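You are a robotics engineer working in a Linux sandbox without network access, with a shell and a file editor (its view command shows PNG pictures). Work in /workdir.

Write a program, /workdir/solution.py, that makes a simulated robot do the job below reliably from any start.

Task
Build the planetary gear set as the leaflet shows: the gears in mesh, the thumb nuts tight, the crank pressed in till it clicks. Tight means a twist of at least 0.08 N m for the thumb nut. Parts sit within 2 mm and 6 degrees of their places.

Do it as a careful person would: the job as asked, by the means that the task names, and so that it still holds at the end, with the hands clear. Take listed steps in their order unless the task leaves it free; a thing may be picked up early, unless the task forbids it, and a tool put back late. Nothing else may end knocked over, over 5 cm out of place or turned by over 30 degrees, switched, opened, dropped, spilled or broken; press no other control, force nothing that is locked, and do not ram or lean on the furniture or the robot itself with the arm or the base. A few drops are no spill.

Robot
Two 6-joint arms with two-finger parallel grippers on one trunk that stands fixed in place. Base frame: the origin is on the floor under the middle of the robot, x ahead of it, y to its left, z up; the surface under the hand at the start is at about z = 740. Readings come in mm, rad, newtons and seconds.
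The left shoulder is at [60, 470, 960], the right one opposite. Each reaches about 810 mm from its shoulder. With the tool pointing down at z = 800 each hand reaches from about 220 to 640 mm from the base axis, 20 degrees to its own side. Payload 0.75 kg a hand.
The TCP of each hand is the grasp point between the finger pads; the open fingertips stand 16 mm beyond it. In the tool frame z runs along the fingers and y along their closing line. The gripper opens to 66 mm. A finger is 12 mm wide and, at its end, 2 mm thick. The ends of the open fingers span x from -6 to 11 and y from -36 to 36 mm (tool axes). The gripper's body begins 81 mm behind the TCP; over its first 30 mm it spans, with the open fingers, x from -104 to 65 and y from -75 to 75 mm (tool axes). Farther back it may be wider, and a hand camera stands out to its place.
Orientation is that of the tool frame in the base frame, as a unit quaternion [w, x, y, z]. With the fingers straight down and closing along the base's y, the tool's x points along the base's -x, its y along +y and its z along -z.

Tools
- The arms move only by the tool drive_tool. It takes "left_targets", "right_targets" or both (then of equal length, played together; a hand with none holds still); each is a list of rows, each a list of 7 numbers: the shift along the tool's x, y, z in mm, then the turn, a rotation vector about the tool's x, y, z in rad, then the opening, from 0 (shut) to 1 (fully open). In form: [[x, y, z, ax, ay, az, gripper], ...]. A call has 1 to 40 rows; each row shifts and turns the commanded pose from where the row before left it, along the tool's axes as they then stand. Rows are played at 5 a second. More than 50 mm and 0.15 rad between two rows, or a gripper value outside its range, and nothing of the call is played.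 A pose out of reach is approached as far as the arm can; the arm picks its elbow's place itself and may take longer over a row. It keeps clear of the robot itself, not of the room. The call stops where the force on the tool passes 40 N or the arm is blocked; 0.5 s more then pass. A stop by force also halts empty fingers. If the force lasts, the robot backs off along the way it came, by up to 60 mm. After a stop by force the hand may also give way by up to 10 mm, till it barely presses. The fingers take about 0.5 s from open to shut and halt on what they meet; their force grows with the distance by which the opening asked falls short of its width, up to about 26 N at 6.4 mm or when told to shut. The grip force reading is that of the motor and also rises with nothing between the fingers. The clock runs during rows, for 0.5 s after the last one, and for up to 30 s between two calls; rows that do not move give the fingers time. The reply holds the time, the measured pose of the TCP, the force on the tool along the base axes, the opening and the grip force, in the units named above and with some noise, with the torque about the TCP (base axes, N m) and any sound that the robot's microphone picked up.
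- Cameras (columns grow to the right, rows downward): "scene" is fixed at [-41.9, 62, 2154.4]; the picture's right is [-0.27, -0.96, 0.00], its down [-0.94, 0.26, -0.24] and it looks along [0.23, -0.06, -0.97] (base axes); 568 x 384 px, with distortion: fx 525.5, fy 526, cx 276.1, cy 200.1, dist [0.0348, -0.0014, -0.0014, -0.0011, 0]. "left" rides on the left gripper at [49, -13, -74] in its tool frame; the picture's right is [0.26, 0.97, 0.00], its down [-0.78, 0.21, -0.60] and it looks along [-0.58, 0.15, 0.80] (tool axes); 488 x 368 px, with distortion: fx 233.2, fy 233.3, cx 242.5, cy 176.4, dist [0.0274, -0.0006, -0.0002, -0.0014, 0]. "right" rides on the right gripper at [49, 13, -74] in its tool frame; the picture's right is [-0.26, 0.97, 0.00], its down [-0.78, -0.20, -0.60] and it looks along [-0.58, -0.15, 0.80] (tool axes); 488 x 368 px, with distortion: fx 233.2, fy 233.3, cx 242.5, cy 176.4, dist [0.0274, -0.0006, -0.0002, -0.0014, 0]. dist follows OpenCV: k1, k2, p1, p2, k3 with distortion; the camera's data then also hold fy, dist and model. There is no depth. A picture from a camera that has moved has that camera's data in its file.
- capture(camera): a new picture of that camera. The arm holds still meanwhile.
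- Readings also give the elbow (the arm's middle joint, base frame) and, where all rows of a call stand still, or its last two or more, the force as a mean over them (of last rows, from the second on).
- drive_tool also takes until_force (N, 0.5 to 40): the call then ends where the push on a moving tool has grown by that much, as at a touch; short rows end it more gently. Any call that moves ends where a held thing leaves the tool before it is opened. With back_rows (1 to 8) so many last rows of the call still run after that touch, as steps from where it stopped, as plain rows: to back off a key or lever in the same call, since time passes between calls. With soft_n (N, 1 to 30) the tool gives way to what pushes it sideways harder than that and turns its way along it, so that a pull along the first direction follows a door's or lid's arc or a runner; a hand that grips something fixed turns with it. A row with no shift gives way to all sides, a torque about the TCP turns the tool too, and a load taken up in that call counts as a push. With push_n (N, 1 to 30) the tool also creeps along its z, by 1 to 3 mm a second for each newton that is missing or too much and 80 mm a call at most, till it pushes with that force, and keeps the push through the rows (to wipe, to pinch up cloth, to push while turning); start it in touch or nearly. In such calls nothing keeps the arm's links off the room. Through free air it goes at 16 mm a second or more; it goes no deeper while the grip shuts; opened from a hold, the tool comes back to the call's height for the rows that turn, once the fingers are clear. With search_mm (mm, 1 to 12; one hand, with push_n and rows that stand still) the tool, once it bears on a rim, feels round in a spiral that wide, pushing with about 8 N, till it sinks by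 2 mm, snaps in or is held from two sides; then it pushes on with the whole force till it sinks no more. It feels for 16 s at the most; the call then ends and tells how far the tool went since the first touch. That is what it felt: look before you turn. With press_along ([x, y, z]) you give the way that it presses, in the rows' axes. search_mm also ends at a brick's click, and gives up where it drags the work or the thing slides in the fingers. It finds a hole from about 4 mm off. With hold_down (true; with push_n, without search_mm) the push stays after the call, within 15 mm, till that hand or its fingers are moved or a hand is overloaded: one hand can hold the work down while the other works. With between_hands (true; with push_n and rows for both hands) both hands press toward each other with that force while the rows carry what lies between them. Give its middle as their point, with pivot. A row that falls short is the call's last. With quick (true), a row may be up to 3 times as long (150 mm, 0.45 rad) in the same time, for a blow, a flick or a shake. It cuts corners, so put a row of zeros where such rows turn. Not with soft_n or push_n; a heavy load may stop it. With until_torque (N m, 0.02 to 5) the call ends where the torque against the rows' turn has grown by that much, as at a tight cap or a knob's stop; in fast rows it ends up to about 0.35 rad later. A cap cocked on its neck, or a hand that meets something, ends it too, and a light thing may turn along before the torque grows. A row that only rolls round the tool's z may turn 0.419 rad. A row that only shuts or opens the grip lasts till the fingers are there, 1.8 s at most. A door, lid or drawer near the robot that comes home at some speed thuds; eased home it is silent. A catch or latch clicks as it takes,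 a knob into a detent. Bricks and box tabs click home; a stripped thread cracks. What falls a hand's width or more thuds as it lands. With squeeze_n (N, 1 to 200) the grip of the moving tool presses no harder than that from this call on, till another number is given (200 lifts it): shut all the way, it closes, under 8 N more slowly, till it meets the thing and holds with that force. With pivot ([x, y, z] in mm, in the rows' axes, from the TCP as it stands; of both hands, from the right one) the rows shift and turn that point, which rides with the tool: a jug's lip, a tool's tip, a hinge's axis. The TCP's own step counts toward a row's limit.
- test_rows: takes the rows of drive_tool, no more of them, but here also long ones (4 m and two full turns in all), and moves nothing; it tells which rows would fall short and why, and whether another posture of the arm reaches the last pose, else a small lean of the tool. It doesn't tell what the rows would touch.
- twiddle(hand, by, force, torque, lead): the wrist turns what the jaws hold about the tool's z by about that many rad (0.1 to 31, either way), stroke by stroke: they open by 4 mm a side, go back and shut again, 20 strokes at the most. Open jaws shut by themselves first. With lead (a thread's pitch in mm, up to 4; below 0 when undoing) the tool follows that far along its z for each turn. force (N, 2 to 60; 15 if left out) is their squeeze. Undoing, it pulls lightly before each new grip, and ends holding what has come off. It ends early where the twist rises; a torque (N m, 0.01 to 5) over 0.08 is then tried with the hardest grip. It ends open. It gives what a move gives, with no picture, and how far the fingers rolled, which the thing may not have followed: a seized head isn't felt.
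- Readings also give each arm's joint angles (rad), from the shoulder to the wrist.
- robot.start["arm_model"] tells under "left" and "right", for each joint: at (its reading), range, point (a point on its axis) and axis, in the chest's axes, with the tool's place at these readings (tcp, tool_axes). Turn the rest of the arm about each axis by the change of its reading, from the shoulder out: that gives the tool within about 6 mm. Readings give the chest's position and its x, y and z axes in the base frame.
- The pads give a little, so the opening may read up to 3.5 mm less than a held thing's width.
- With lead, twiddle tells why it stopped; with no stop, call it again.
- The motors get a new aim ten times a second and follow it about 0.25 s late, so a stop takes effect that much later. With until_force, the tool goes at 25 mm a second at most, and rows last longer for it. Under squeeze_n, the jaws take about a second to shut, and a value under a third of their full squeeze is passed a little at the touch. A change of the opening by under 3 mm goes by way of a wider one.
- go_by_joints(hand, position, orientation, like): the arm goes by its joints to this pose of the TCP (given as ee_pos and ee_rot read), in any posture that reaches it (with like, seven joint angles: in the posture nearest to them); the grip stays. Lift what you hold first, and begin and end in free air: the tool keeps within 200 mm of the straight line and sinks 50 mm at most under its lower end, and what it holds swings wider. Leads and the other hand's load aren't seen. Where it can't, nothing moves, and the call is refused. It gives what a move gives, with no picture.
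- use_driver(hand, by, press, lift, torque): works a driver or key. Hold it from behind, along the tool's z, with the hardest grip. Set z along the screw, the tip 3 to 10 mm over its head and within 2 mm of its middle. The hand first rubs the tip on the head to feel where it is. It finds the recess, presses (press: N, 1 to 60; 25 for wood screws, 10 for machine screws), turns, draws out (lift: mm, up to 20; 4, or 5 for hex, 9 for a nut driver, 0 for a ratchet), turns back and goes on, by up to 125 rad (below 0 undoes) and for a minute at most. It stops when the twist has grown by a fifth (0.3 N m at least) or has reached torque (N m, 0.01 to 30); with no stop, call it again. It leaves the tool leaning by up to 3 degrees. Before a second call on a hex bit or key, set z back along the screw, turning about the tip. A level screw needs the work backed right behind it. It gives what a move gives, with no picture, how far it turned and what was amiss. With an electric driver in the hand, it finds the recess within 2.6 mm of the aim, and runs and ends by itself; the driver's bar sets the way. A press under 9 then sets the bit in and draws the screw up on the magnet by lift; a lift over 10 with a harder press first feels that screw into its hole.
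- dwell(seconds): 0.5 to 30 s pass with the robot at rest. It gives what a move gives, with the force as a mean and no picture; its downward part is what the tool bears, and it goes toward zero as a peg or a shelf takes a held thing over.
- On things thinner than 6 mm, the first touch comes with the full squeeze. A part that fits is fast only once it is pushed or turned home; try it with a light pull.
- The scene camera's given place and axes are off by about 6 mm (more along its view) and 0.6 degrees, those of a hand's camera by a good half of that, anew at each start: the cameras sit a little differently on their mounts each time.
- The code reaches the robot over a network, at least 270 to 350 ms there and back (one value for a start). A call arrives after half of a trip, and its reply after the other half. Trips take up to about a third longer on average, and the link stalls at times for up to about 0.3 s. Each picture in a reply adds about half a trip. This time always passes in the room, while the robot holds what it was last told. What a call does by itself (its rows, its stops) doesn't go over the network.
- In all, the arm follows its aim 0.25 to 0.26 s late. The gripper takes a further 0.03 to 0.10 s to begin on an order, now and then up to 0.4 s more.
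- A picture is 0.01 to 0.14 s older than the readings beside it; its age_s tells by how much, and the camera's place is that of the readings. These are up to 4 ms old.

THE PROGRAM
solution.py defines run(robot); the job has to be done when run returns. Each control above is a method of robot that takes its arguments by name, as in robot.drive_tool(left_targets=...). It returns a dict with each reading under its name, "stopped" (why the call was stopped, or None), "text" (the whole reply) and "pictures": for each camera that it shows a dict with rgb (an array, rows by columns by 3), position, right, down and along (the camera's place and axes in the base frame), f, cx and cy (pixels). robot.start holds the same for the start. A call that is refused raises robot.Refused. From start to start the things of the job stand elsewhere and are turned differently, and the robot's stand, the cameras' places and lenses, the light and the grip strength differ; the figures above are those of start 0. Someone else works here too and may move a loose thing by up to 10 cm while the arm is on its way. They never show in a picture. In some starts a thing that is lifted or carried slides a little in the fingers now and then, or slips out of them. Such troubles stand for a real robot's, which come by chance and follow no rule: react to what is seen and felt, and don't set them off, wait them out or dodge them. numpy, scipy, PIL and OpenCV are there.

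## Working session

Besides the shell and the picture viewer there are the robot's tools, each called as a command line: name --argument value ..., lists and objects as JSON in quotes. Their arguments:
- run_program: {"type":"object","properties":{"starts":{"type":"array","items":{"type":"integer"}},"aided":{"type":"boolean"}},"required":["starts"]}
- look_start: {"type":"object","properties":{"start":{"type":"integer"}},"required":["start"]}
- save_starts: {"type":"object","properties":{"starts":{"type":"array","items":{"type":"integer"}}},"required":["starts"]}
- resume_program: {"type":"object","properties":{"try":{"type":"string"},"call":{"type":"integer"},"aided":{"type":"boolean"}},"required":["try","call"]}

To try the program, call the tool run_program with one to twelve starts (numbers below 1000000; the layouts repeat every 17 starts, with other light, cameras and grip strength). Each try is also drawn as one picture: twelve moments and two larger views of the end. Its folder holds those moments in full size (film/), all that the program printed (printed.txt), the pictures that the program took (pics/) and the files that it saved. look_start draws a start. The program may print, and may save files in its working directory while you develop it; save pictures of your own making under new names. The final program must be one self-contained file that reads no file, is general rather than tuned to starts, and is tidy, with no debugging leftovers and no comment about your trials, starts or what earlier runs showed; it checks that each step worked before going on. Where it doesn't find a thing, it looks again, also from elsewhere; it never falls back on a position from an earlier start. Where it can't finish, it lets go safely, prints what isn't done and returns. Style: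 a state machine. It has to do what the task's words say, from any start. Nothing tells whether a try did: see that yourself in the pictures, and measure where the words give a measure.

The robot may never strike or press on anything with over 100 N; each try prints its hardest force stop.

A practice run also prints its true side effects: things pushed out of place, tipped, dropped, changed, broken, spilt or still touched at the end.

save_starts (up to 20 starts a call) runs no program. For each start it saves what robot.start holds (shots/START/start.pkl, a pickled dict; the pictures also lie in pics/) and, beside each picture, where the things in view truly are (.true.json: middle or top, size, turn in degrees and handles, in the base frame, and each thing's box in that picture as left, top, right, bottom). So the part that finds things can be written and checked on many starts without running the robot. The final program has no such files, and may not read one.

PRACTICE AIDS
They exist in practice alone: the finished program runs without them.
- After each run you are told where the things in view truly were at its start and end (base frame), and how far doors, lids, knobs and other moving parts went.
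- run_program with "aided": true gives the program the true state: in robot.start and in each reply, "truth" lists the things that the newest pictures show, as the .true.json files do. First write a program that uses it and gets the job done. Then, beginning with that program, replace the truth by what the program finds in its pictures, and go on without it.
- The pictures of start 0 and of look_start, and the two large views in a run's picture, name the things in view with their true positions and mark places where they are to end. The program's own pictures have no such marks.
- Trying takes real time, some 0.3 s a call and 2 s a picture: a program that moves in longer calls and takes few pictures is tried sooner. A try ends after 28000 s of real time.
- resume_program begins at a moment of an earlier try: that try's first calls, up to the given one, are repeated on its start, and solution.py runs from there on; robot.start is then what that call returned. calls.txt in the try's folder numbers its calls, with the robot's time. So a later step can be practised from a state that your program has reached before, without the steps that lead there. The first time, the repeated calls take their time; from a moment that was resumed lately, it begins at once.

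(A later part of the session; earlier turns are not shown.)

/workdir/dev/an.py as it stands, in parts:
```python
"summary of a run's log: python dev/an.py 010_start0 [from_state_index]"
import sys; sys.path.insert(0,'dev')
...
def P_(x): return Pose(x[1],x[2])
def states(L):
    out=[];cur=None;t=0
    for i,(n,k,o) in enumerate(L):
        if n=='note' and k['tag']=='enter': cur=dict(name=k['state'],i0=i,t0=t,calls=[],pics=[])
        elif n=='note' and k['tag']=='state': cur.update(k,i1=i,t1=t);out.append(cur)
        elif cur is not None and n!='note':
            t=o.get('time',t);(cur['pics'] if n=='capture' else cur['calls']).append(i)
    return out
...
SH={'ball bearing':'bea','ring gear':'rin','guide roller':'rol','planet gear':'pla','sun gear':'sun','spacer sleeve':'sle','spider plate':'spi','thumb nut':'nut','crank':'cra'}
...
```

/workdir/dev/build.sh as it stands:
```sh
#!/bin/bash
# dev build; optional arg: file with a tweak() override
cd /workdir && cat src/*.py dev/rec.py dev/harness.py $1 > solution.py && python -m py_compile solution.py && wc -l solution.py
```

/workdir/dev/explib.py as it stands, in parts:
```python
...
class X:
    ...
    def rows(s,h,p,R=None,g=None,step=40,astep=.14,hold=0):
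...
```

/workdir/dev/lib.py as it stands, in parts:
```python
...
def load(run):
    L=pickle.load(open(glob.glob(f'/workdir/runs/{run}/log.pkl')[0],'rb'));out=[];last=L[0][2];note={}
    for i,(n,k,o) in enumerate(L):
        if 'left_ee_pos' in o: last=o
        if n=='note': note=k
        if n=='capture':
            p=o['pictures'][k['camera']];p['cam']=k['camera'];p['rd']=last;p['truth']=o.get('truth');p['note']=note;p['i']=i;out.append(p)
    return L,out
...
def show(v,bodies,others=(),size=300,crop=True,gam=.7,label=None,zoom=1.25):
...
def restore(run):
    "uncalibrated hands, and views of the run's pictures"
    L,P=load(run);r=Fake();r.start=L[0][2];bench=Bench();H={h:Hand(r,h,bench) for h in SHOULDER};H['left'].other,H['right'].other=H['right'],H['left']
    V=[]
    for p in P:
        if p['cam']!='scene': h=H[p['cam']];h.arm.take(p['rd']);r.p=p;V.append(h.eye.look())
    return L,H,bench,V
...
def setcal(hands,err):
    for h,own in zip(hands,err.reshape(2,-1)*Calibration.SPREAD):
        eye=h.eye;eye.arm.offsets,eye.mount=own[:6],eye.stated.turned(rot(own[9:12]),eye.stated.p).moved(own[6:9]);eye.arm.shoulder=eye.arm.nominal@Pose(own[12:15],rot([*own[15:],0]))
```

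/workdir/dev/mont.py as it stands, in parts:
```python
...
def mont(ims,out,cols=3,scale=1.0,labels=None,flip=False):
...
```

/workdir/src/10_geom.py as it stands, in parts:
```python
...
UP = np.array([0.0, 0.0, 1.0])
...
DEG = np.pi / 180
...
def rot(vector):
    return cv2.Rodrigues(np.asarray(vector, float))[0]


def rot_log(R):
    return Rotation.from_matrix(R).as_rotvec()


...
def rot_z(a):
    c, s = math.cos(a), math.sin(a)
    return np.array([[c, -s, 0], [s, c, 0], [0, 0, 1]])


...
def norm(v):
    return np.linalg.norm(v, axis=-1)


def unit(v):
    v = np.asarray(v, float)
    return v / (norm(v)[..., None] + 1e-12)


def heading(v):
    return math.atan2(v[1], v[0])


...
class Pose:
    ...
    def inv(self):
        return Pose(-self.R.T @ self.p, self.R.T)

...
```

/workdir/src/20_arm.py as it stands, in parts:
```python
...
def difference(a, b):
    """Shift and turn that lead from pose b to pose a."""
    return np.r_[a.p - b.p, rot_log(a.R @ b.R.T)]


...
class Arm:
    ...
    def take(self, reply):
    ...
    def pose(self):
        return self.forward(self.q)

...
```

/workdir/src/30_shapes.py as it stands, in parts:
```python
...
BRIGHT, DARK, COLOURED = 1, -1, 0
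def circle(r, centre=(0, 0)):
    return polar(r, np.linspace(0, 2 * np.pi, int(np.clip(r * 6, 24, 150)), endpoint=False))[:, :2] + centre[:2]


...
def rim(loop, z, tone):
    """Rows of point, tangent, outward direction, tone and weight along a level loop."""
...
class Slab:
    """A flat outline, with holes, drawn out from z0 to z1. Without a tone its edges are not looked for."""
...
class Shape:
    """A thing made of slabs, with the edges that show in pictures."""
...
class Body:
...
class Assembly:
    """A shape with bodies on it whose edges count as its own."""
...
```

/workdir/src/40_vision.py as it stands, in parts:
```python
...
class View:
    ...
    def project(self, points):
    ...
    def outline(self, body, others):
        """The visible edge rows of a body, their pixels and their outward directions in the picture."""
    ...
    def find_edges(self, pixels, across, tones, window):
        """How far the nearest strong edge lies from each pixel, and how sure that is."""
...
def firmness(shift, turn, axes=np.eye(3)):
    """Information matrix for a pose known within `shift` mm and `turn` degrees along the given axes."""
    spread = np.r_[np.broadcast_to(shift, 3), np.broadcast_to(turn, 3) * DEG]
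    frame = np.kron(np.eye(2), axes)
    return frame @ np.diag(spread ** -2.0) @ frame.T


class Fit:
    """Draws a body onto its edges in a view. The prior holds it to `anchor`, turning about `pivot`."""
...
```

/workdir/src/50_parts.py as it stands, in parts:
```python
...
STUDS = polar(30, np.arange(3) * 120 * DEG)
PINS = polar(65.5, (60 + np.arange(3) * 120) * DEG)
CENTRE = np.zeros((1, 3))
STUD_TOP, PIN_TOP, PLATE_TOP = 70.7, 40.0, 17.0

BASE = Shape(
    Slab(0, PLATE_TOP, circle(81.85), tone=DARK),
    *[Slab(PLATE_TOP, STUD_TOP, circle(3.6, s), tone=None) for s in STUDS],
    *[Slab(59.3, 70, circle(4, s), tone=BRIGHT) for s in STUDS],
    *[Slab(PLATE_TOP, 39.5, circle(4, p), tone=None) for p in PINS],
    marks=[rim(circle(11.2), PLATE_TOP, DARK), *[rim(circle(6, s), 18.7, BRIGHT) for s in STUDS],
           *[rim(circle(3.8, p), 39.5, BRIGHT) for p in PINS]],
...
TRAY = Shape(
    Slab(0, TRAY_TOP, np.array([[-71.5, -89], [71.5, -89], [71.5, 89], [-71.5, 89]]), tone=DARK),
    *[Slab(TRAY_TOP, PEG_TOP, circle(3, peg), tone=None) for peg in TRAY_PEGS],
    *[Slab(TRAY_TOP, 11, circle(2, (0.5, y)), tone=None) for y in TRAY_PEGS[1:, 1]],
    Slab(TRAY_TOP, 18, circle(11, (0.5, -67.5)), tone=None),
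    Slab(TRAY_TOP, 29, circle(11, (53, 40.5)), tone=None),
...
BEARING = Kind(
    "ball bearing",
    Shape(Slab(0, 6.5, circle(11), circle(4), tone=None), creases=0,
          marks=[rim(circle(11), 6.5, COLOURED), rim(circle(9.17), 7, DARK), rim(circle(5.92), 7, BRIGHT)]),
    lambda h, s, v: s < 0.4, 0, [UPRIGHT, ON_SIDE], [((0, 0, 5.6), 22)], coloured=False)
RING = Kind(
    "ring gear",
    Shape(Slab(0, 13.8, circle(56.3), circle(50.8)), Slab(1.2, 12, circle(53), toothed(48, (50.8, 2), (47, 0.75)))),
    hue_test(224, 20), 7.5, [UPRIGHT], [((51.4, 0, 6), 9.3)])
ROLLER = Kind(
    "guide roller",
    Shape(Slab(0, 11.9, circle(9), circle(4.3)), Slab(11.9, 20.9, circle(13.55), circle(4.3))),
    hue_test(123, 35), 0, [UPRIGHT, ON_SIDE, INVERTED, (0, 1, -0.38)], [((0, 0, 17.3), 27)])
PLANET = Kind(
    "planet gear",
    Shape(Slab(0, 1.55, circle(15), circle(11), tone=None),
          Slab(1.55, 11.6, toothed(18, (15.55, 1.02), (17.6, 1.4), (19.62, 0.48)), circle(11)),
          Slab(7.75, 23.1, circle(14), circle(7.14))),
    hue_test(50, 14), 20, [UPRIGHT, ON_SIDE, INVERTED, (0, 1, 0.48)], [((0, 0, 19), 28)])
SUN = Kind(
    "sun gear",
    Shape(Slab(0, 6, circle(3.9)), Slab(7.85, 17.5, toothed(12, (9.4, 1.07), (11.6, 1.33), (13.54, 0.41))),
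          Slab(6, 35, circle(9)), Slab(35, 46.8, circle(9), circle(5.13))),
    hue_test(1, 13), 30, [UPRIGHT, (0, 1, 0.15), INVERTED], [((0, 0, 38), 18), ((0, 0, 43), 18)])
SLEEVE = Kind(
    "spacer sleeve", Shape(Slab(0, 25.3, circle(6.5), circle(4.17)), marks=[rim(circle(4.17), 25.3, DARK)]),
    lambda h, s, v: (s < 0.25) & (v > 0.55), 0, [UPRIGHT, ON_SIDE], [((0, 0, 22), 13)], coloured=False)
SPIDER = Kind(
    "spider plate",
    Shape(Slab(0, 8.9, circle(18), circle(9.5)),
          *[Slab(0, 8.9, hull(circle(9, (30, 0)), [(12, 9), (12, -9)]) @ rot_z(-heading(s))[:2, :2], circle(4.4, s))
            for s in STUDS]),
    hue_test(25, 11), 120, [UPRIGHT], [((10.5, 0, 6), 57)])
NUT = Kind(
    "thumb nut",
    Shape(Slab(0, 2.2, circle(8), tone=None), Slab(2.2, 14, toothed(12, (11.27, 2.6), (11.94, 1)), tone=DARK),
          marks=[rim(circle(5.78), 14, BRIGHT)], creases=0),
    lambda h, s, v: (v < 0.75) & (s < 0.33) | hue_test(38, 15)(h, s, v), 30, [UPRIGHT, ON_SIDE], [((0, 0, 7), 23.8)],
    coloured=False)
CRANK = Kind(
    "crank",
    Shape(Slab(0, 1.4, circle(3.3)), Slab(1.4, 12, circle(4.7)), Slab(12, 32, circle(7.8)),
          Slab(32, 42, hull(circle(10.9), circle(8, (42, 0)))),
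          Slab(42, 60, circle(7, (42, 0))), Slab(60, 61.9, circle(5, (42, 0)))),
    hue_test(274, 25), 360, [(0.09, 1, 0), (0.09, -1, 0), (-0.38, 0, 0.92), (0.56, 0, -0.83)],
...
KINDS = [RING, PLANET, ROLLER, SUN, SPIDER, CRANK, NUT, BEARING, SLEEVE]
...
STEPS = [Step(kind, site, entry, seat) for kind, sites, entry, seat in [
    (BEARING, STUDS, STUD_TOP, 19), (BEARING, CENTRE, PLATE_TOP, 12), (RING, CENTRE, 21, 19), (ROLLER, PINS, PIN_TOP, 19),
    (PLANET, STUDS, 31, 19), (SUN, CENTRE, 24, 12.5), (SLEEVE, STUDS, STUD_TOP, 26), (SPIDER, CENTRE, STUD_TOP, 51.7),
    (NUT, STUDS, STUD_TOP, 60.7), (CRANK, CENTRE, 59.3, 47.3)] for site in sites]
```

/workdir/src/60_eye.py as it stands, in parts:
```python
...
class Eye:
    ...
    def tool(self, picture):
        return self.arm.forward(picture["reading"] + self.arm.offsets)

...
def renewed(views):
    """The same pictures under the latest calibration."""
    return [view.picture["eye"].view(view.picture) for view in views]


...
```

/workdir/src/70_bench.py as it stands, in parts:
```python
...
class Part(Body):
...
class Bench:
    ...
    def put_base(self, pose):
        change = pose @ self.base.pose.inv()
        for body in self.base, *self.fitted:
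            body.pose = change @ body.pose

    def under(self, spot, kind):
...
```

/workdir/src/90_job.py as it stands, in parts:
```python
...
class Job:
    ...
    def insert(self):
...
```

```bash
cd /workdir && cat >> dev/an.py <<'EOF'
K={k.name:k for k in KINDS}
class Run:
    def __init__(s,run):
        s.L,s.H,s.bench,V=restore(run);s.S=states(s.L);s.V={v.picture['i']:v for v in V};s.name=run
    def at(s,n):
        "sets the bench as after state n; returns state and its views"
        st=s.S[n];b=s.bench;setcal(list(s.H.values()),st['errors'])
        b.base=Body(BASE,P_(st['base']));b.tray=st['tray'] and Body(TRAY,P_(st['tray']))
        b.leaflet=st['leaflet'] and Body(Shape(Slab(-25,2,st['leaflet'][1],tone=None)),P_(st['leaflet'][0]))
        b.loose=[Part(K[p[1]],P_(p[2])) for p in st['loose']];b.fitted=[Part(K[p[1]],P_(p[2])) for p in st['fitted']]
        return st,renewed([s.V[i] for i in st['pics'] if i in s.V])
    def find(s,name,kind=None): return [n for n,st in enumerate(s.S) if st['name']==name and (kind is None or st['job']['part'] and SH[st['job']['part'][1]] in kind)]
    def arm(s,i,h): a=s.H[h].arm;a.take(s.L[i][2]);return a
EOF
cat > /tmp/a.py <<'EOF'
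import sys; sys.path.insert(0,'dev')
from an import *
ims=[]
for run in '010_start0','010_start7':
    R=Run(run)
    for n in R.find('sight','rol')[:2]:
        st,V=R.at(n);v=V[0];held=Body(ROLLER.shape,v.tool@P_(st['hold']))
        ims.append(show(v,[R.bench.base,held,*R.bench.fitted],size=700,crop=False,label=f'{run} {n}'))
mont(ims,'v/a.png',2)
EOF
OMP_NUM_THREADS=1 python /tmp/a.py
```

```text
(no output)
```

View /workdir/v/a.png

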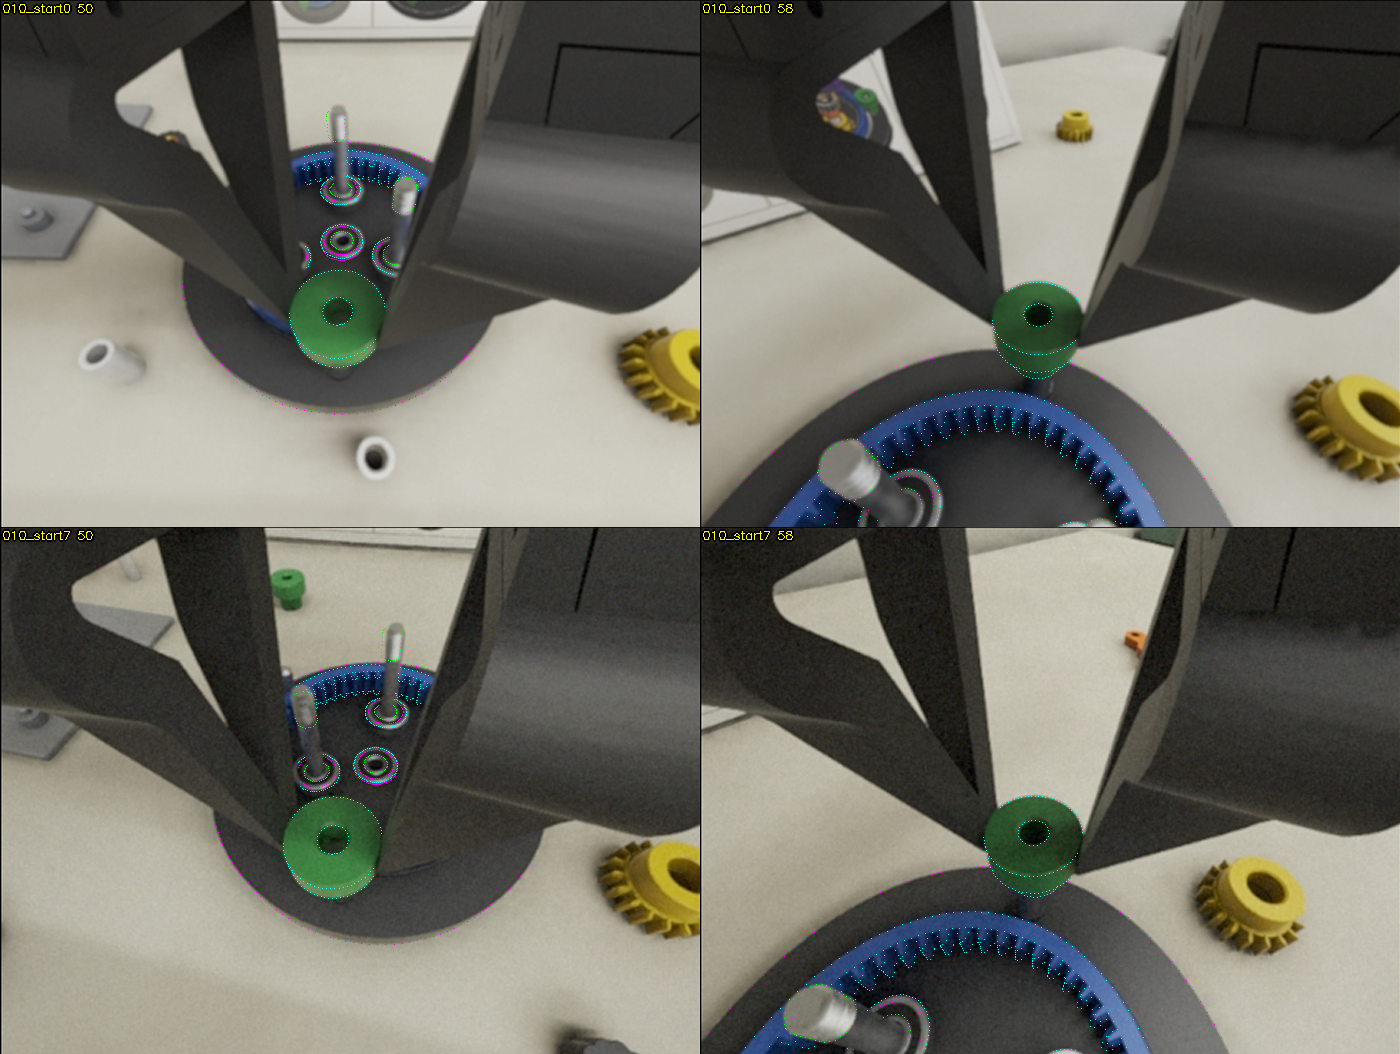

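```bash
cd /workdir && cat > /tmp/a.py <<'EOF'
import sys; sys.path.insert(0,'dev')
from an import *
R=Run('010_start7');st,V=R.at(50)
for t in V[0].picture['truth'][:3]: print(t)
for n in (51,):
  st,_=R.at(n);hold=P_(st['hold']);T=P_(st['job']['target'])
  for i in st['calls']:
    a=R.arm(i,'left');p=a.pose@hold;o=R.L[i][2];print(len(R.L[i][1]['left_targets']),p.p-T.p,difference(p,T)[3:]/DEG,o['left_ft_force'],o['left_finger_gap'],'truth' in o and len(o['truth']))
print(o['text'])
EOF
OMP_NUM_THREADS=1 python /tmp/a.py
```

```text
{'name': 'gear set base', 'centre': [380.0, 57.0, 775.0], 'size': [164.0, 164.0, 71.0], 'yaw': -91.0, 'tilt': 0, 'foot_top_z': [740.0, 811.0]}
{'name': 'ball bearing', 'centre': [380.0, 57.0, 755.0], 'size': [22.0, 22.0, 7.0], 'yaw': -79.0, 'tilt': 0, 'foot_top_z': [751.0, 758.0]}
{'name': 'ball bearing', 'centre': [410.0, 56.0, 762.0], 'size': [22.0, 22.0, 7.0], 'yaw': -121.0, 'tilt': 0, 'foot_top_z': [758.0, 765.0]}
7 [-1.48 -0.55 22.44] [ 0.2   0.08 -0.21] [0.8, -0.5, 2.9] 25.8 16
1 [ 0.28 -0.36 22.25] [ 0.05 -0.07 -0.13] [1.0, -1.0, -4.4] 25.8 16
1 [ 0.08 -0.23 22.54] [-0.09 -0.09 -0.04] [6.6, -9.4, -3.1] 25.8 16
4 [-0.08 -0.38 21.95] [-0.19 -0.14 -0.03] [-2.8, 3.6, 10.4] 25.8 16
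12 [ 1.57 -2.25 22.02] [-0.7  -0.42 -0.19] [-3.9, 6.2, 4.9] 25.8 16
12 [ 1.61 -1.7  21.94] [-0.43 -0.33 -0.17] [-3.4, 6.0, 3.6] 25.8 16
14 [ 2.09 -0.95 22.05] [-0.34 -0.28 -0.08] [-6.3, 9.5, 3.4] 25.8 16
time: 420.5
left_ee_pos: [321.8, 53.6, 810.7]
left_ee_rot: [-0.055, 0.006, 0.998, -0.019]
left_ft_force: [-6.3, 9.5, 3.4]
left_ft_torque: [-0.02, -0.1, -0.07]
left_finger_gap: 25.8
left_grip_force: 32.1
left_joint angles: [0.963, 0.684, 0.0, 1.395, 0.127, 1.1, 0.892]
left_elbow: [194.1, 276.0, 1155.3]
right_ee_pos: [271.2, -498.3, 978.8]
right_ee_rot: [0.003, 0.009, 1.0, 0.017]
right_ft_force: [0.6, -0.2, 0.1]
right_ft_torque: [0.02, -0.02, -0.02]
right_finger_gap: 13.8
right_grip_force: 0.1
right_joint angles: [-0.164, -0.45, 0.0, 2.283, 0.035, 1.309, -0.157]
right_elbow: [-15.9, -456.9, 1255.8]
left joints allow a turn about the tool's z of: [3.84, -2.094]
chest position: [0.0, -0.0, 959.9]
chest axes: [[1.0, 0.0, 0.0], [0.0, 1.0, 0.0], [0.0, 0.0, 1.0]]
```

```bash
cd /workdir && cat > dev/t_ins.py <<'EOF'
import sys; sys.path.insert(0,'dev')
from an import *
np.set_printoptions(precision=1,suppress=True,linewidth=200,sign=' ')
for run in sys.argv[2:]:
  R=Run(run)
  for n in R.find('insert',sys.argv[1]):
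    st0,V=R.at(n-1);v=V[0];st,_=R.at(n);hold=P_(st['hold']);T=P_(st['job']['target']);h=st['job']['hand'];k=K[st['job']['part'][1]]
    held=Body(k.shape,v.tool@hold);tr=v.picture['truth'];tb=np.array([t['centre'] for t in tr if 'base' in t['name']][0])-[0,0,35]
    est=held.middle-R.bench.base.pose.p;c=[np.array(t['centre'])-tb for t in tr if t['name']==k.name];e=min([est-x for x in c],key=norm) if c else np.zeros(3)*np.nan
    ax=rot_z(heading(v.tool.R[:,1])-np.pi/2)
    tr=[((R.arm(i,h).pose@hold).p-T.p)@ax for i in st['calls']];rows=[len(R.L[i][1][h+'_targets']) for i in st['calls']]
    k0=next((i for i in range(1,len(rows)) if rows[i]>1),1)
    print(run[-2:],n,k.name[:8],h[0],'est-true',e@ax,'| set',tr[k0-1],'ent',tr[min(k0,len(tr)-1)],'end',tr[-1],len(rows)-k0)
EOF
OMP_NUM_THREADS=1 python dev/t_ins.py rol 010_start{0,2,5,7,9,10};OMP_NUM_THREADS=1 python dev/t_ins.py bea 010_start{0,2,5,7,9,10}
```

```text
t0 51 guide ro l est-true [ 0.4 -1.1  1.8] | set [-0.  -0.4 22.6] ent [-0.2  0.6 20.7] end [  0.7   1.1  20.2] 4
t0 59 guide ro l est-true [ 0.   0.7  0. ] | set [  0.3   1.5  24.2] ent [  0.6   0.8  18.1] end [ 0.6 -0.   0.1] 3
t0 67 guide ro l est-true [-0.3 -1.3 -1.4] | set [-0.8  0.9 23.1] ent [-0.1 -0.3 15.3] end [ 0.  -0.4 -0.5] 2
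t2 72 guide ro l est-true [-0.4  0.4  1.3] | set [-0.1  0.3 23.1] ent [-0.2  0.4 16.8] end [-0.1  1.2  1.3] 5
t2 80 guide ro r est-true [ 0.5 -0.4  0.8] | set [  0.3   0.2  22.5] ent [-0.9  0.  15.7] end [ 0.1  0.7  1. ] 5
t2 88 guide ro l est-true [ 0.7  0.5 -0.2] | set [-0.3 -0.1 23. ] ent [ 0.7 -0.2 17.6] end [ 1.2  0.2  0.2] 3
t5 51 guide ro l est-true [ 0.7 -0.9  0. ] | set [  0.4   0.2  22.9] ent [-0.   0.  15.7] end [ 0.1 -0.2  0.5] 2
t5 59 guide ro l est-true [ 2.  -0.7 -1.3] | set [ 1.1 -0.7 24.3] ent [ 1.2 -0.1 17.5] end [ 1.4 -0.1 -0.3] 2
t5 67 guide ro l est-true [-0.5 -0.3  0.6] | set [-0.5  0.4 20.7] ent [-0.5  0.6 17.2] end [-0.3 -0.3  1.6] 5
t7 51 guide ro l est-true [-0.3  0.5  1.2] | set [ 0.1 -0.2 22.5] ent [-0.1 -0.4 21.9] end [ 2.1 -0.9 22. ] 4
t7 59 guide ro l est-true [ 0.5 -0.1 -0.1] | set [  1.1   0.7  25.5] ent [  0.7   0.4  16.1] end [ 0.   0.4 -0.3] 2
t7 67 guide ro l est-true [ 0.7 -0.3  0.6] | set [  0.7   1.2  22.9] ent [ 0.7 -0.3 18.1] end [ 0.3 -0.8  1.1] 6
t9 51 guide ro l est-true [-0.1  0.2  0.5] | set [ 0.1 -0.4 23.6] ent [-0.2 -0.3 16.6] end [-0.5 -0.4  0.7] 2
t9 59 guide ro r est-true [-0.8 -0.4  0.8] | set [ 0.  -0.1 22.8] ent [  0.5   0.   18.8] end [ 0.1  0.3  0.8] 3
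t9 67 guide ro r est-true [-0.1  0.1 -0.5] | set [-0.3 -0.  22.6] ent [-0.3  0.1 15.9] end [-0.9  0.6 -0.8] 2
10 57 guide ro l est-true [ 0.2 -0.4  0.2] | set [  0.    0.1  22.6] ent [  0.4   1.   19.3] end [-0.   1.3  1. ] 6
10 65 guide ro l est-true [ 0.7 -0.2  0.5] | set [  0.3   0.   22.7] ent [-0.9  0.6 15.8] end [-0.9  0.6 -0.4] 2
10 73 guide ro l est-true [ 0.7  0.2 -0.5] | set [-0.1 -0.  23.2] ent [  0.1   0.5  17.9] end [ 0.2 -0.6 -0.1] 3
t0 11 ball bea l est-true [ 0.5 -0.1  0.6] | set [-0.1 -0.2 52.7] ent [  0.4   0.2  47.3] end [ 0.5  0.1 -0.6] 2
t0 19 ball bea l est-true [ 1.2  0.4 -0.2] | set [  1.7   0.2  54. ] ent [  1.    0.4  46.8] end [ 0.6  0.3 -0.9] 2
t0 27 ball bea l est-true [ 0.7  0.6  0.6] | set [ 2.2 -0.9 57.3] ent [  0.3   0.1  45.7] end [ 0.2  0.1 -0.3] 2
t0 35 ball bea l est-true [ 0.4  0.1 -0.5] | set [ 0.4  0.4  7.9] ent [-0.5  1.8  3.8] end [-0.5  1.8  3.8] 1
t2 29 ball bea l est-true [ 0.5  0.3 -0.2] | set [-0.3  0.  53.6] ent [ 0.1 -0.2 47.9] end [ 0.   0.2 -0.4] 2
t2 37 ball bea l est-true [-0.4  0.   0. ] | set [  0.1   0.1  53.3] ent [  0.4   0.   51. ] end [-0.1 -0.1  0. ] 5
t2 45 ball bea l est-true [ 1.2  0.6  0.3] | set [-0.3  0.1 53.7] ent [ 0.2 -0.4 48.1] end [ 0.7 -0.1  0.1] 2
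t2 53 ball bea l est-true [ 0.2  0.3  0. ] | set [ 0.  -0.3  6.3] ent [ 0.7 -0.6  3.6] end [ 0.7 -0.6  3.6] 1
t5 11 ball bea l est-true [ 0.6  1.   0.1] | set [ 0.  -0.3 54.6] ent [ 0.7 -0.  47.6] end [ 1.1  0.1 -0.6] 2
t5 19 ball bea l est-true [ 0.8  0.7 -0.6] | set [ 0.5 -0.2 54. ] ent [ 1.  -0.2 45.6] end [ 0.8  0.3 -1.9] 2
t5 27 ball bea l est-true [ 0.9  0.1 -1.4] | set [  0.3   0.2  52.2] ent [-0.7  0.8 43.7] end [-1.2  0.8 -1.3] 2
t5 35 ball bea l est-true [ 0.7  0.3 -1.7] | set [ 0.3  0.1  6.6] ent [ 0.   0.7  2.8] end [ 0.   0.7  2.8] 1
t7 11 ball bea l est-true [-0.1  0.7  0.2] | set [ 0.  -0.  54.4] ent [ 0. -0. 47.] end [ 0.4 -0.  -0.7] 2
t7 19 ball bea l est-true [-0.2  0.6  0.3] | set [  0.3   0.1  53.6] ent [ 0.  -0.1 47.4] end [ 0.3 -0.3 -0.6] 2
t7 27 ball bea l est-true [ 0.1  0.5 -0.3] | set [-0.   0.2 54. ] ent [  0.3   0.2  47.4] end [ 0.6  0.  -0.2] 2
t7 35 ball bea l est-true [ 0.5  0.7  0.2] | set [-0.7  0.9  5. ] ent [-0.6  0.7  3.8] end [-0.6  0.7  3.8] 1
t9 11 ball bea l est-true [ 1.6  0.1 -0.4] | set [-0.1 -0.4 53.6] ent [  1.5   0.1  48.3] end [ 1.7  0.2 -0.3] 2
t9 19 ball bea l est-true [ 0.9 -0.8  0.1] | set [  0.4   0.   53.7] ent [  0.6   0.2  46.7] end [ 0.6  0.3  0.7] 2
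t9 27 ball bea l est-true [ 0.9 -0.3  0. ] | set [ 0.1 -0.  53.9] ent [  0.4   0.1  46.8] end [ 0.7  0.1 -0.7] 3
t9 35 ball bea l est-true [ 1.7 -0.2 -0.1] | set [-0.9 -0.3  5.3] ent [-0.5 -0.4  4.7] end [ 0.   0.9  4.7] 2
10 17 ball bea l est-true [ 0.5  0.1  0.5] | set [  0.2   0.4  53.2] ent [  0.4   0.4  47.3] end [ 0.3  0.3 -1.1] 2
10 25 ball bea l est-true [ 0.7 -0.1 -0.5] | set [-0.2 -0.2 52.8] ent [ 0.1 -0.1 47.2] end [ 0.7  0.1 -0.6] 2
10 33 ball bea l est-true [ 0.4 -0.7  0.2] | set [ 0.4 -0.2 54. ] ent [-0.1 -0.1 47.9] end [-0.2  0.3 -2.2] 2
10 41 ball bea l est-true [ 0.7  0.1 -0.7] | set [ 0.1 -0.3  6.9] ent [-0.8 -2.5  5.6] end [ 1.2 -0.2  3.4] 2
```

```bash
cd /workdir && cat > /tmp/a.py <<'EOF'
import sys; sys.path.insert(0,'dev')
from an import *
ims=[]
for run,ns in ('010_start0',(18,50,74,98)),('010_start9',(10,50,74,98)),('010_start5',(26,58,77,109)):
    R=Run(run)
    for n in ns:
        st,V=R.at(n);v=V[0];held=Body(K[st['job']['part'][1]].shape,v.tool@P_(st['hold']))
        ims.append(show(v,[held],size=350,label=f'{run} {n}'))
mont(ims,'v/a.png',4)
EOF
OMP_NUM_THREADS=1 python /tmp/a.py
```

```text
(no output)
```

View /workdir/v/a.png

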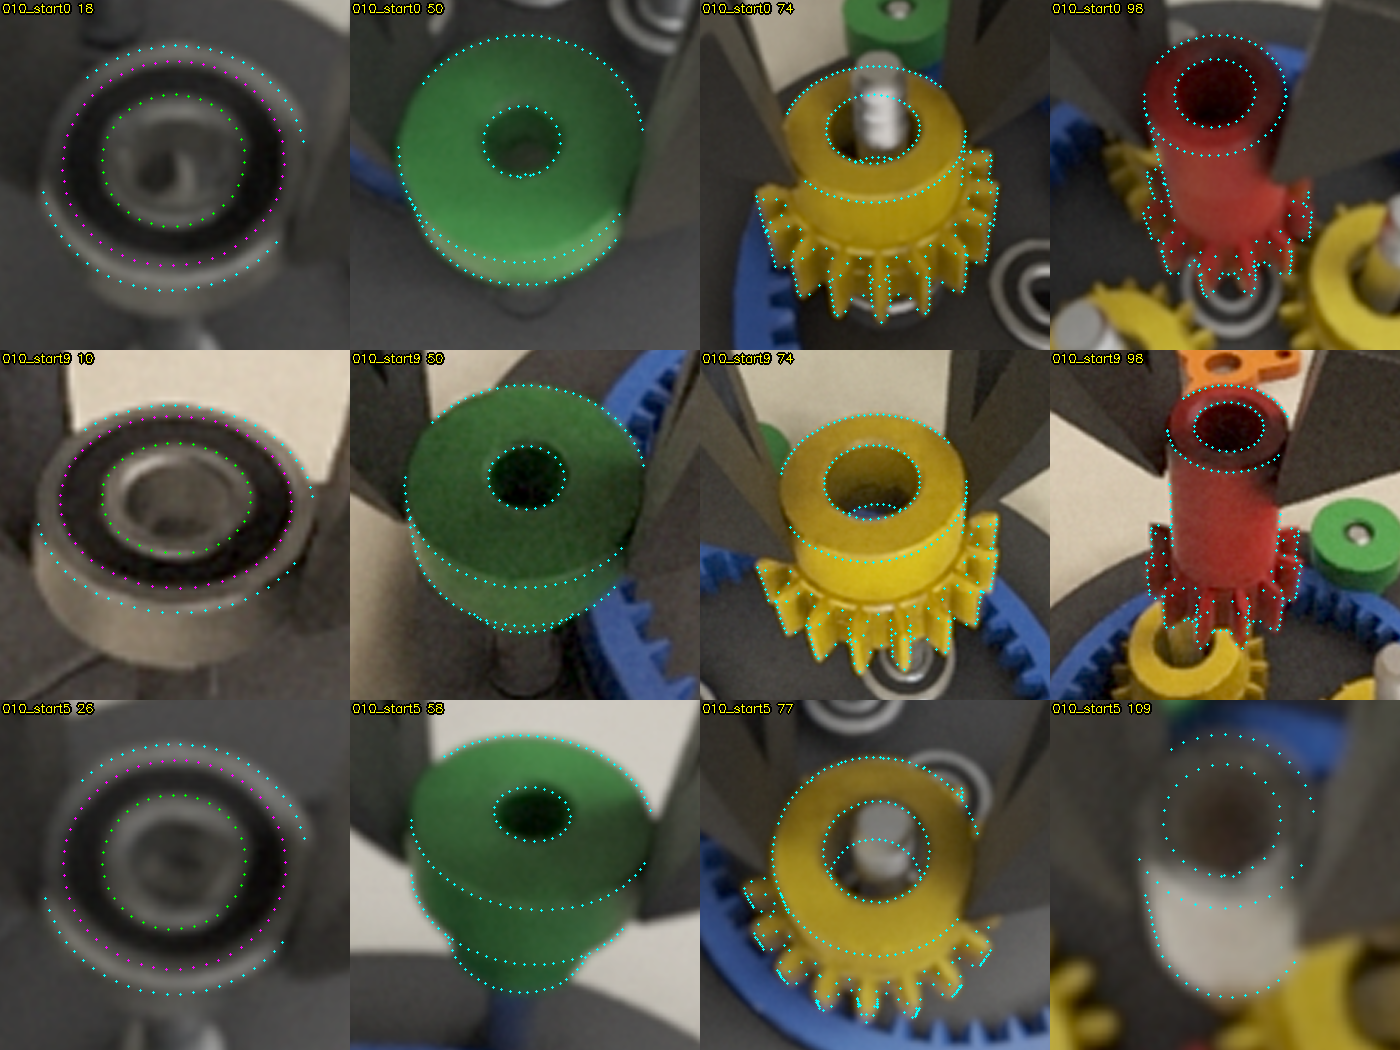

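```bash
cd /workdir && cat > dev/t_heights.py <<'EOF'
import sys; sys.path.insert(0,'dev')
from an import *
C=Counter()
for run in sys.argv[1:]:
    L,P=load(run)
    for p in P:
        for t in p['truth'] or ():
            if t['tilt']==0: C[t['name'],t['foot_top_z'][0]-740,t['centre'][2]-740,t['foot_top_z'][1]-740,t['size'][2]]+=1
for k,n in sorted(C.items()):
    if n>=3: print(*k,'x',n)
EOF
OMP_NUM_THREADS=1 python dev/t_heights.py 010_start{0,2,5,7,9,10}
```

```text
ball bearing 11.0 15.0 18.0 7.0 x 185
ball bearing 13.0 16.0 20.0 7.0 x 838
ball bearing 13.0 17.0 20.0 7.0 x 18
ball bearing 18.0 21.0 25.0 7.0 x 3
ball bearing 18.0 22.0 25.0 7.0 x 754
gear set base 0.0 35.0 71.0 71.0 x 487
guide roller 0.0 10.0 21.0 21.0 x 886
guide roller 0.0 11.0 21.0 21.0 x 17
guide roller 19.0 30.0 40.0 21.0 x 332
guide roller 19.0 30.0 41.0 21.0 x 4
guide roller 47.0 58.0 69.0 21.0 x 3
planet gear 0.0 11.0 23.0 23.0 x 1010
planet gear 0.0 12.0 23.0 23.0 x 16
planet gear 18.0 29.0 41.0 23.0 x 169
ring gear 0.0 7.0 14.0 14.0 x 300
ring gear 16.0 23.0 30.0 14.0 x 167
spacer sleeve 0.0 13.0 26.0 26.0 x 1292
spacer sleeve 6.0 19.0 32.0 26.0 x 167
spider plate 0.0 4.0 9.0 9.0 x 280
sun gear 0.0 23.0 47.0 47.0 x 466
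sun gear 12.0 35.0 59.0 47.0 x 6
thumb nut 0.0 7.0 14.0 14.0 x 236
```

```bash
cd /workdir
cat > dev/t_model.py <<'EOF'
"refines the base model from many views"
import sys; sys.path.insert(0,'dev')
from an import *
import scipy.sparse as sp, scipy.sparse.linalg as sl
def cls(r):
    p,t=r[:3],r[3:6];R=norm(p[:2]);ds=norm(STUDS[:,:2]-p[:2]).min();dp=norm(PINS[:,:2]-p[:2]).min()
    who,d=('stud',ds) if ds<14.5 else ('pin',dp) if dp<14 else ('centre',R)
    return '%s r%.1f '%(who,np.round(d*2+.1)/2)+('wall' if abs(t[2])>.5 else 'z%.1f'%p[2])+' t%d'%r[9]
D=[]
for run in sys.argv[1:]:
    R=Run(run)
    for n,st in enumerate(R.S):
        if st['name'] not in('sight','inspect','slide_base') or len(st['fitted'])>8: continue
        st,V=R.at(n);b=R.bench;base=Pose(b.base.pose.p,rot(rot_log(b.base.pose.R)))
        guides=[Body(p.shape,Pose(s.site+s.seat*UP)) for p,s in zip(b.fitted,STEPS) if p.kind is not RING]
        for v in V:
            others=b.fitted+([Body(K[st['job']['part'][1]].shape,v.tool@P_(st['hold']))] if st['name']=='sight' else [])
            others=[Body(p.shape,base@Pose(s.site+s.seat*UP)) for p,s in zip(b.fitted,STEPS)]+others[len(b.fitted):]
            body=Body(Assembly(BASE,guides),base);f=Fit(v,body,firmness(3,1),others,(6,4,3,2,1.5));body.pose=f.pose
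            rows,px,ac=v.outline(body,others);off,w=v.find_edges(px,ac,rows[:,9],2);w=w*rows[:,10]
            pull=np.stack([((v.project(rows[:,:3]+s)-px)*ac).sum(1)*100 for s in np.eye(3)/100],1)
            loc=np.c_[f.pose.inv()(rows[:,:3]),rows[:,3:6]@f.pose.R,rows[:,6:9]@f.pose.R,rows[:,9:]]
            D.append((loc,pull@f.pose.R,off,w))
names=sorted({cls(r) for d in D for r in d[0]});N=len(names);ix={n:i for i,n in enumerate(names)}
A=[];y=np.concatenate([d[2] for d in D]);w0=np.concatenate([d[3] for d in D]);ids=[]
for k,(loc,pull,off,w) in enumerate(D):
    M=np.zeros((len(loc),2*N+1+6*len(D)));i=np.array([ix[cls(r)] for r in loc]);a=np.arange(len(loc));ids+=list(i)
    M[a,2*i]=(unit(loc[:,6:8])*pull[:,:2]).sum(1);M[a,2*i+1]=pull[:,2]
    pin=PINS[norm(loc[:,None,:2]-PINS[:,:2]).argmin(1)];M[:,2*N]=np.array([names[j][:3]=='pin' for j in i])*(unit(pin)*pull).sum(1)
    M[:,2*N+1+6*k:2*N+7+6*k]=np.c_[pull,np.cross(loc[:,:3],pull)/50];A.append(sp.csr_matrix(M))
A=sp.vstack(A).tocsr();ids=np.array(ids);reg=np.r_[np.full(2*N+1,3.),np.full(6*len(D),.01)];x=np.zeros(A.shape[1])
for n in names:
    if n.startswith('stud r9.0 z2'): reg[2*ix[n]+1]=1e4
for _ in range(8):
    w=w0/(1+((y-A@x)/.4)**2);x=sl.spsolve((A.T@sp.diags(w)@A+sp.diags(reg)).tocsc(),A.T@(w*y))
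r=y-A@x
for n in names:
    m=ids==ix[n]
    if m.sum()>100: print('%-26s n%5d w%.2f in%.2f mad%.2f dr %5.2f dz %5.2f'%(n,m.sum(),w0[m].mean(),(w0[m]*(abs(r[m])<.7)).sum()/w0[m].sum(),np.median(abs(r[m][w0[m]>.3])),x[2*ix[n]],x[2*ix[n]+1]))
print('pin R',x[2*N],len(D))
EOF
python - <<'EOF'
import re
f='/workdir/src/50_parts.py';s=open(f).read()
s=s.replace('STUD_TOP, PIN_TOP, PLATE_TOP = 70.7, 40.0, 17.0','STUD_TOP, PIN_TOP, PLATE_TOP = 70.7, 40.0, 16.0').replace('rim(circle(6, s), 18.7','rim(circle(6, s), 18')
s=s.replace('(BEARING, STUDS, STUD_TOP, 19), (BEARING, CENTRE, PLATE_TOP, 12), (RING, CENTRE, 21, 19), (ROLLER, PINS, PIN_TOP, 19),','(BEARING, STUDS, STUD_TOP, 18), (BEARING, CENTRE, PLATE_TOP, 11), (RING, CENTRE, 19, 16.2), (ROLLER, PINS, PIN_TOP, 19.3),')
s=s.replace('(PLANET, STUDS, 31, 19), (SUN, CENTRE, 24, 12.5), (SLEEVE, STUDS, STUD_TOP, 26), (SPIDER, CENTRE, STUD_TOP, 51.7),','(PLANET, STUDS, 29, 17.8), (SUN, CENTRE, 23, 11.8), (SLEEVE, STUDS, STUD_TOP, 25), (SPIDER, CENTRE, STUD_TOP, 50.7),')
s=s.replace('(NUT, STUDS, STUD_TOP, 60.7), (CRANK, CENTRE, 59.3, 47.3)','(NUT, STUDS, STUD_TOP, 59.7), (CRANK, CENTRE, 58.8, 46.8)')
s=s.replace('Slab(0, 25.3, circle(6.5), circle(4.17)), marks=[rim(circle(4.17), 25.3, DARK)]','Slab(0, 25.6, circle(6.5), circle(4.17)), marks=[rim(circle(4.17), 25.4, DARK)]')
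open(f,'w').write(s)
f='/workdir/src/70_bench.py';s=open(f).read()
s=s.replace('''        change = pose @ self.base.pose.inv()
        for body in self.base, *self.fitted:
            body.pose = change @ body.pose
''','''        change, self.base.pose = pose @ self.base.pose.inv(), pose
        for part in self.fitted:
            part.pose = change @ part.pose
''')
open(f,'w').write(s)
EOF
OMP_NUM_THREADS=1 python dev/t_model.py 010_start{0,2,5,9,10}
```

```text
centre r11.0 z16.0 t-1     n 4477 w0.68 in0.85 mad0.16 dr  0.04 dz -0.07
centre r11.0 z17.5 t0      n 2099 w0.99 in0.90 mad0.25 dr -0.06 dz  0.33
centre r6.0 z18.0 t1       n 1150 w0.98 in0.84 mad0.29 dr  0.01 dz -0.31
centre r82.0 wall t-1      n  679 w0.85 in0.90 mad0.20 dr -0.13 dz  0.00
centre r82.0 z-0.0 t-1     n  157 w0.80 in0.77 mad0.22 dr -0.33 dz  0.02
centre r82.0 z0.0 t-1      n  703 w0.83 in0.80 mad0.26 dr -0.35 dz -0.12
centre r82.0 z16.0 t-1     n 6800 w0.96 in0.99 mad0.09 dr  0.02 dz -0.01
centre r9.0 z18.0 t-1      n 1779 w0.97 in0.89 mad0.20 dr -0.20 dz  0.20
pin r13.5 wall t0          n  278 w0.96 in0.87 mad0.26 dr -0.04 dz -0.00
pin r13.5 z31.2 t0         n  991 w0.83 in0.86 mad0.32 dr -0.05 dz -0.02
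pin r13.5 z40.2 t0         n 2454 w0.76 in0.90 mad0.22 dr -0.08 dz  0.02
pin r4.0 z39.5 t1          n 3924 w0.77 in0.80 mad0.21 dr  0.06 dz -0.95
pin r4.5 z40.2 t0          n  709 w0.73 in0.74 mad0.43 dr -0.12 dz -0.12
stud r11.0 z24.5 t0        n 7888 w1.00 in0.95 mad0.21 dr  0.03 dz  0.06
stud r4.0 wall t1          n 2487 w0.86 in0.89 mad0.19 dr  0.07 dz  0.00
stud r4.0 z59.3 t1         n 2464 w0.92 in0.90 mad0.21 dr  0.02 dz -0.84
stud r4.0 z70.0 t1         n 2220 w0.81 in0.82 mad0.31 dr -0.13 dz -0.23
stud r6.0 z18.0 t1         n 2553 w0.98 in0.99 mad0.16 dr  0.04 dz -0.14
stud r6.0 z25.0 t1         n 3721 w0.99 in0.94 mad0.23 dr  0.08 dz -0.42
stud r9.0 z25.0 t-1        n 6433 w0.99 in0.94 mad0.22 dr -0.21 dz  0.00
pin R 0.07059833104674863 105
```

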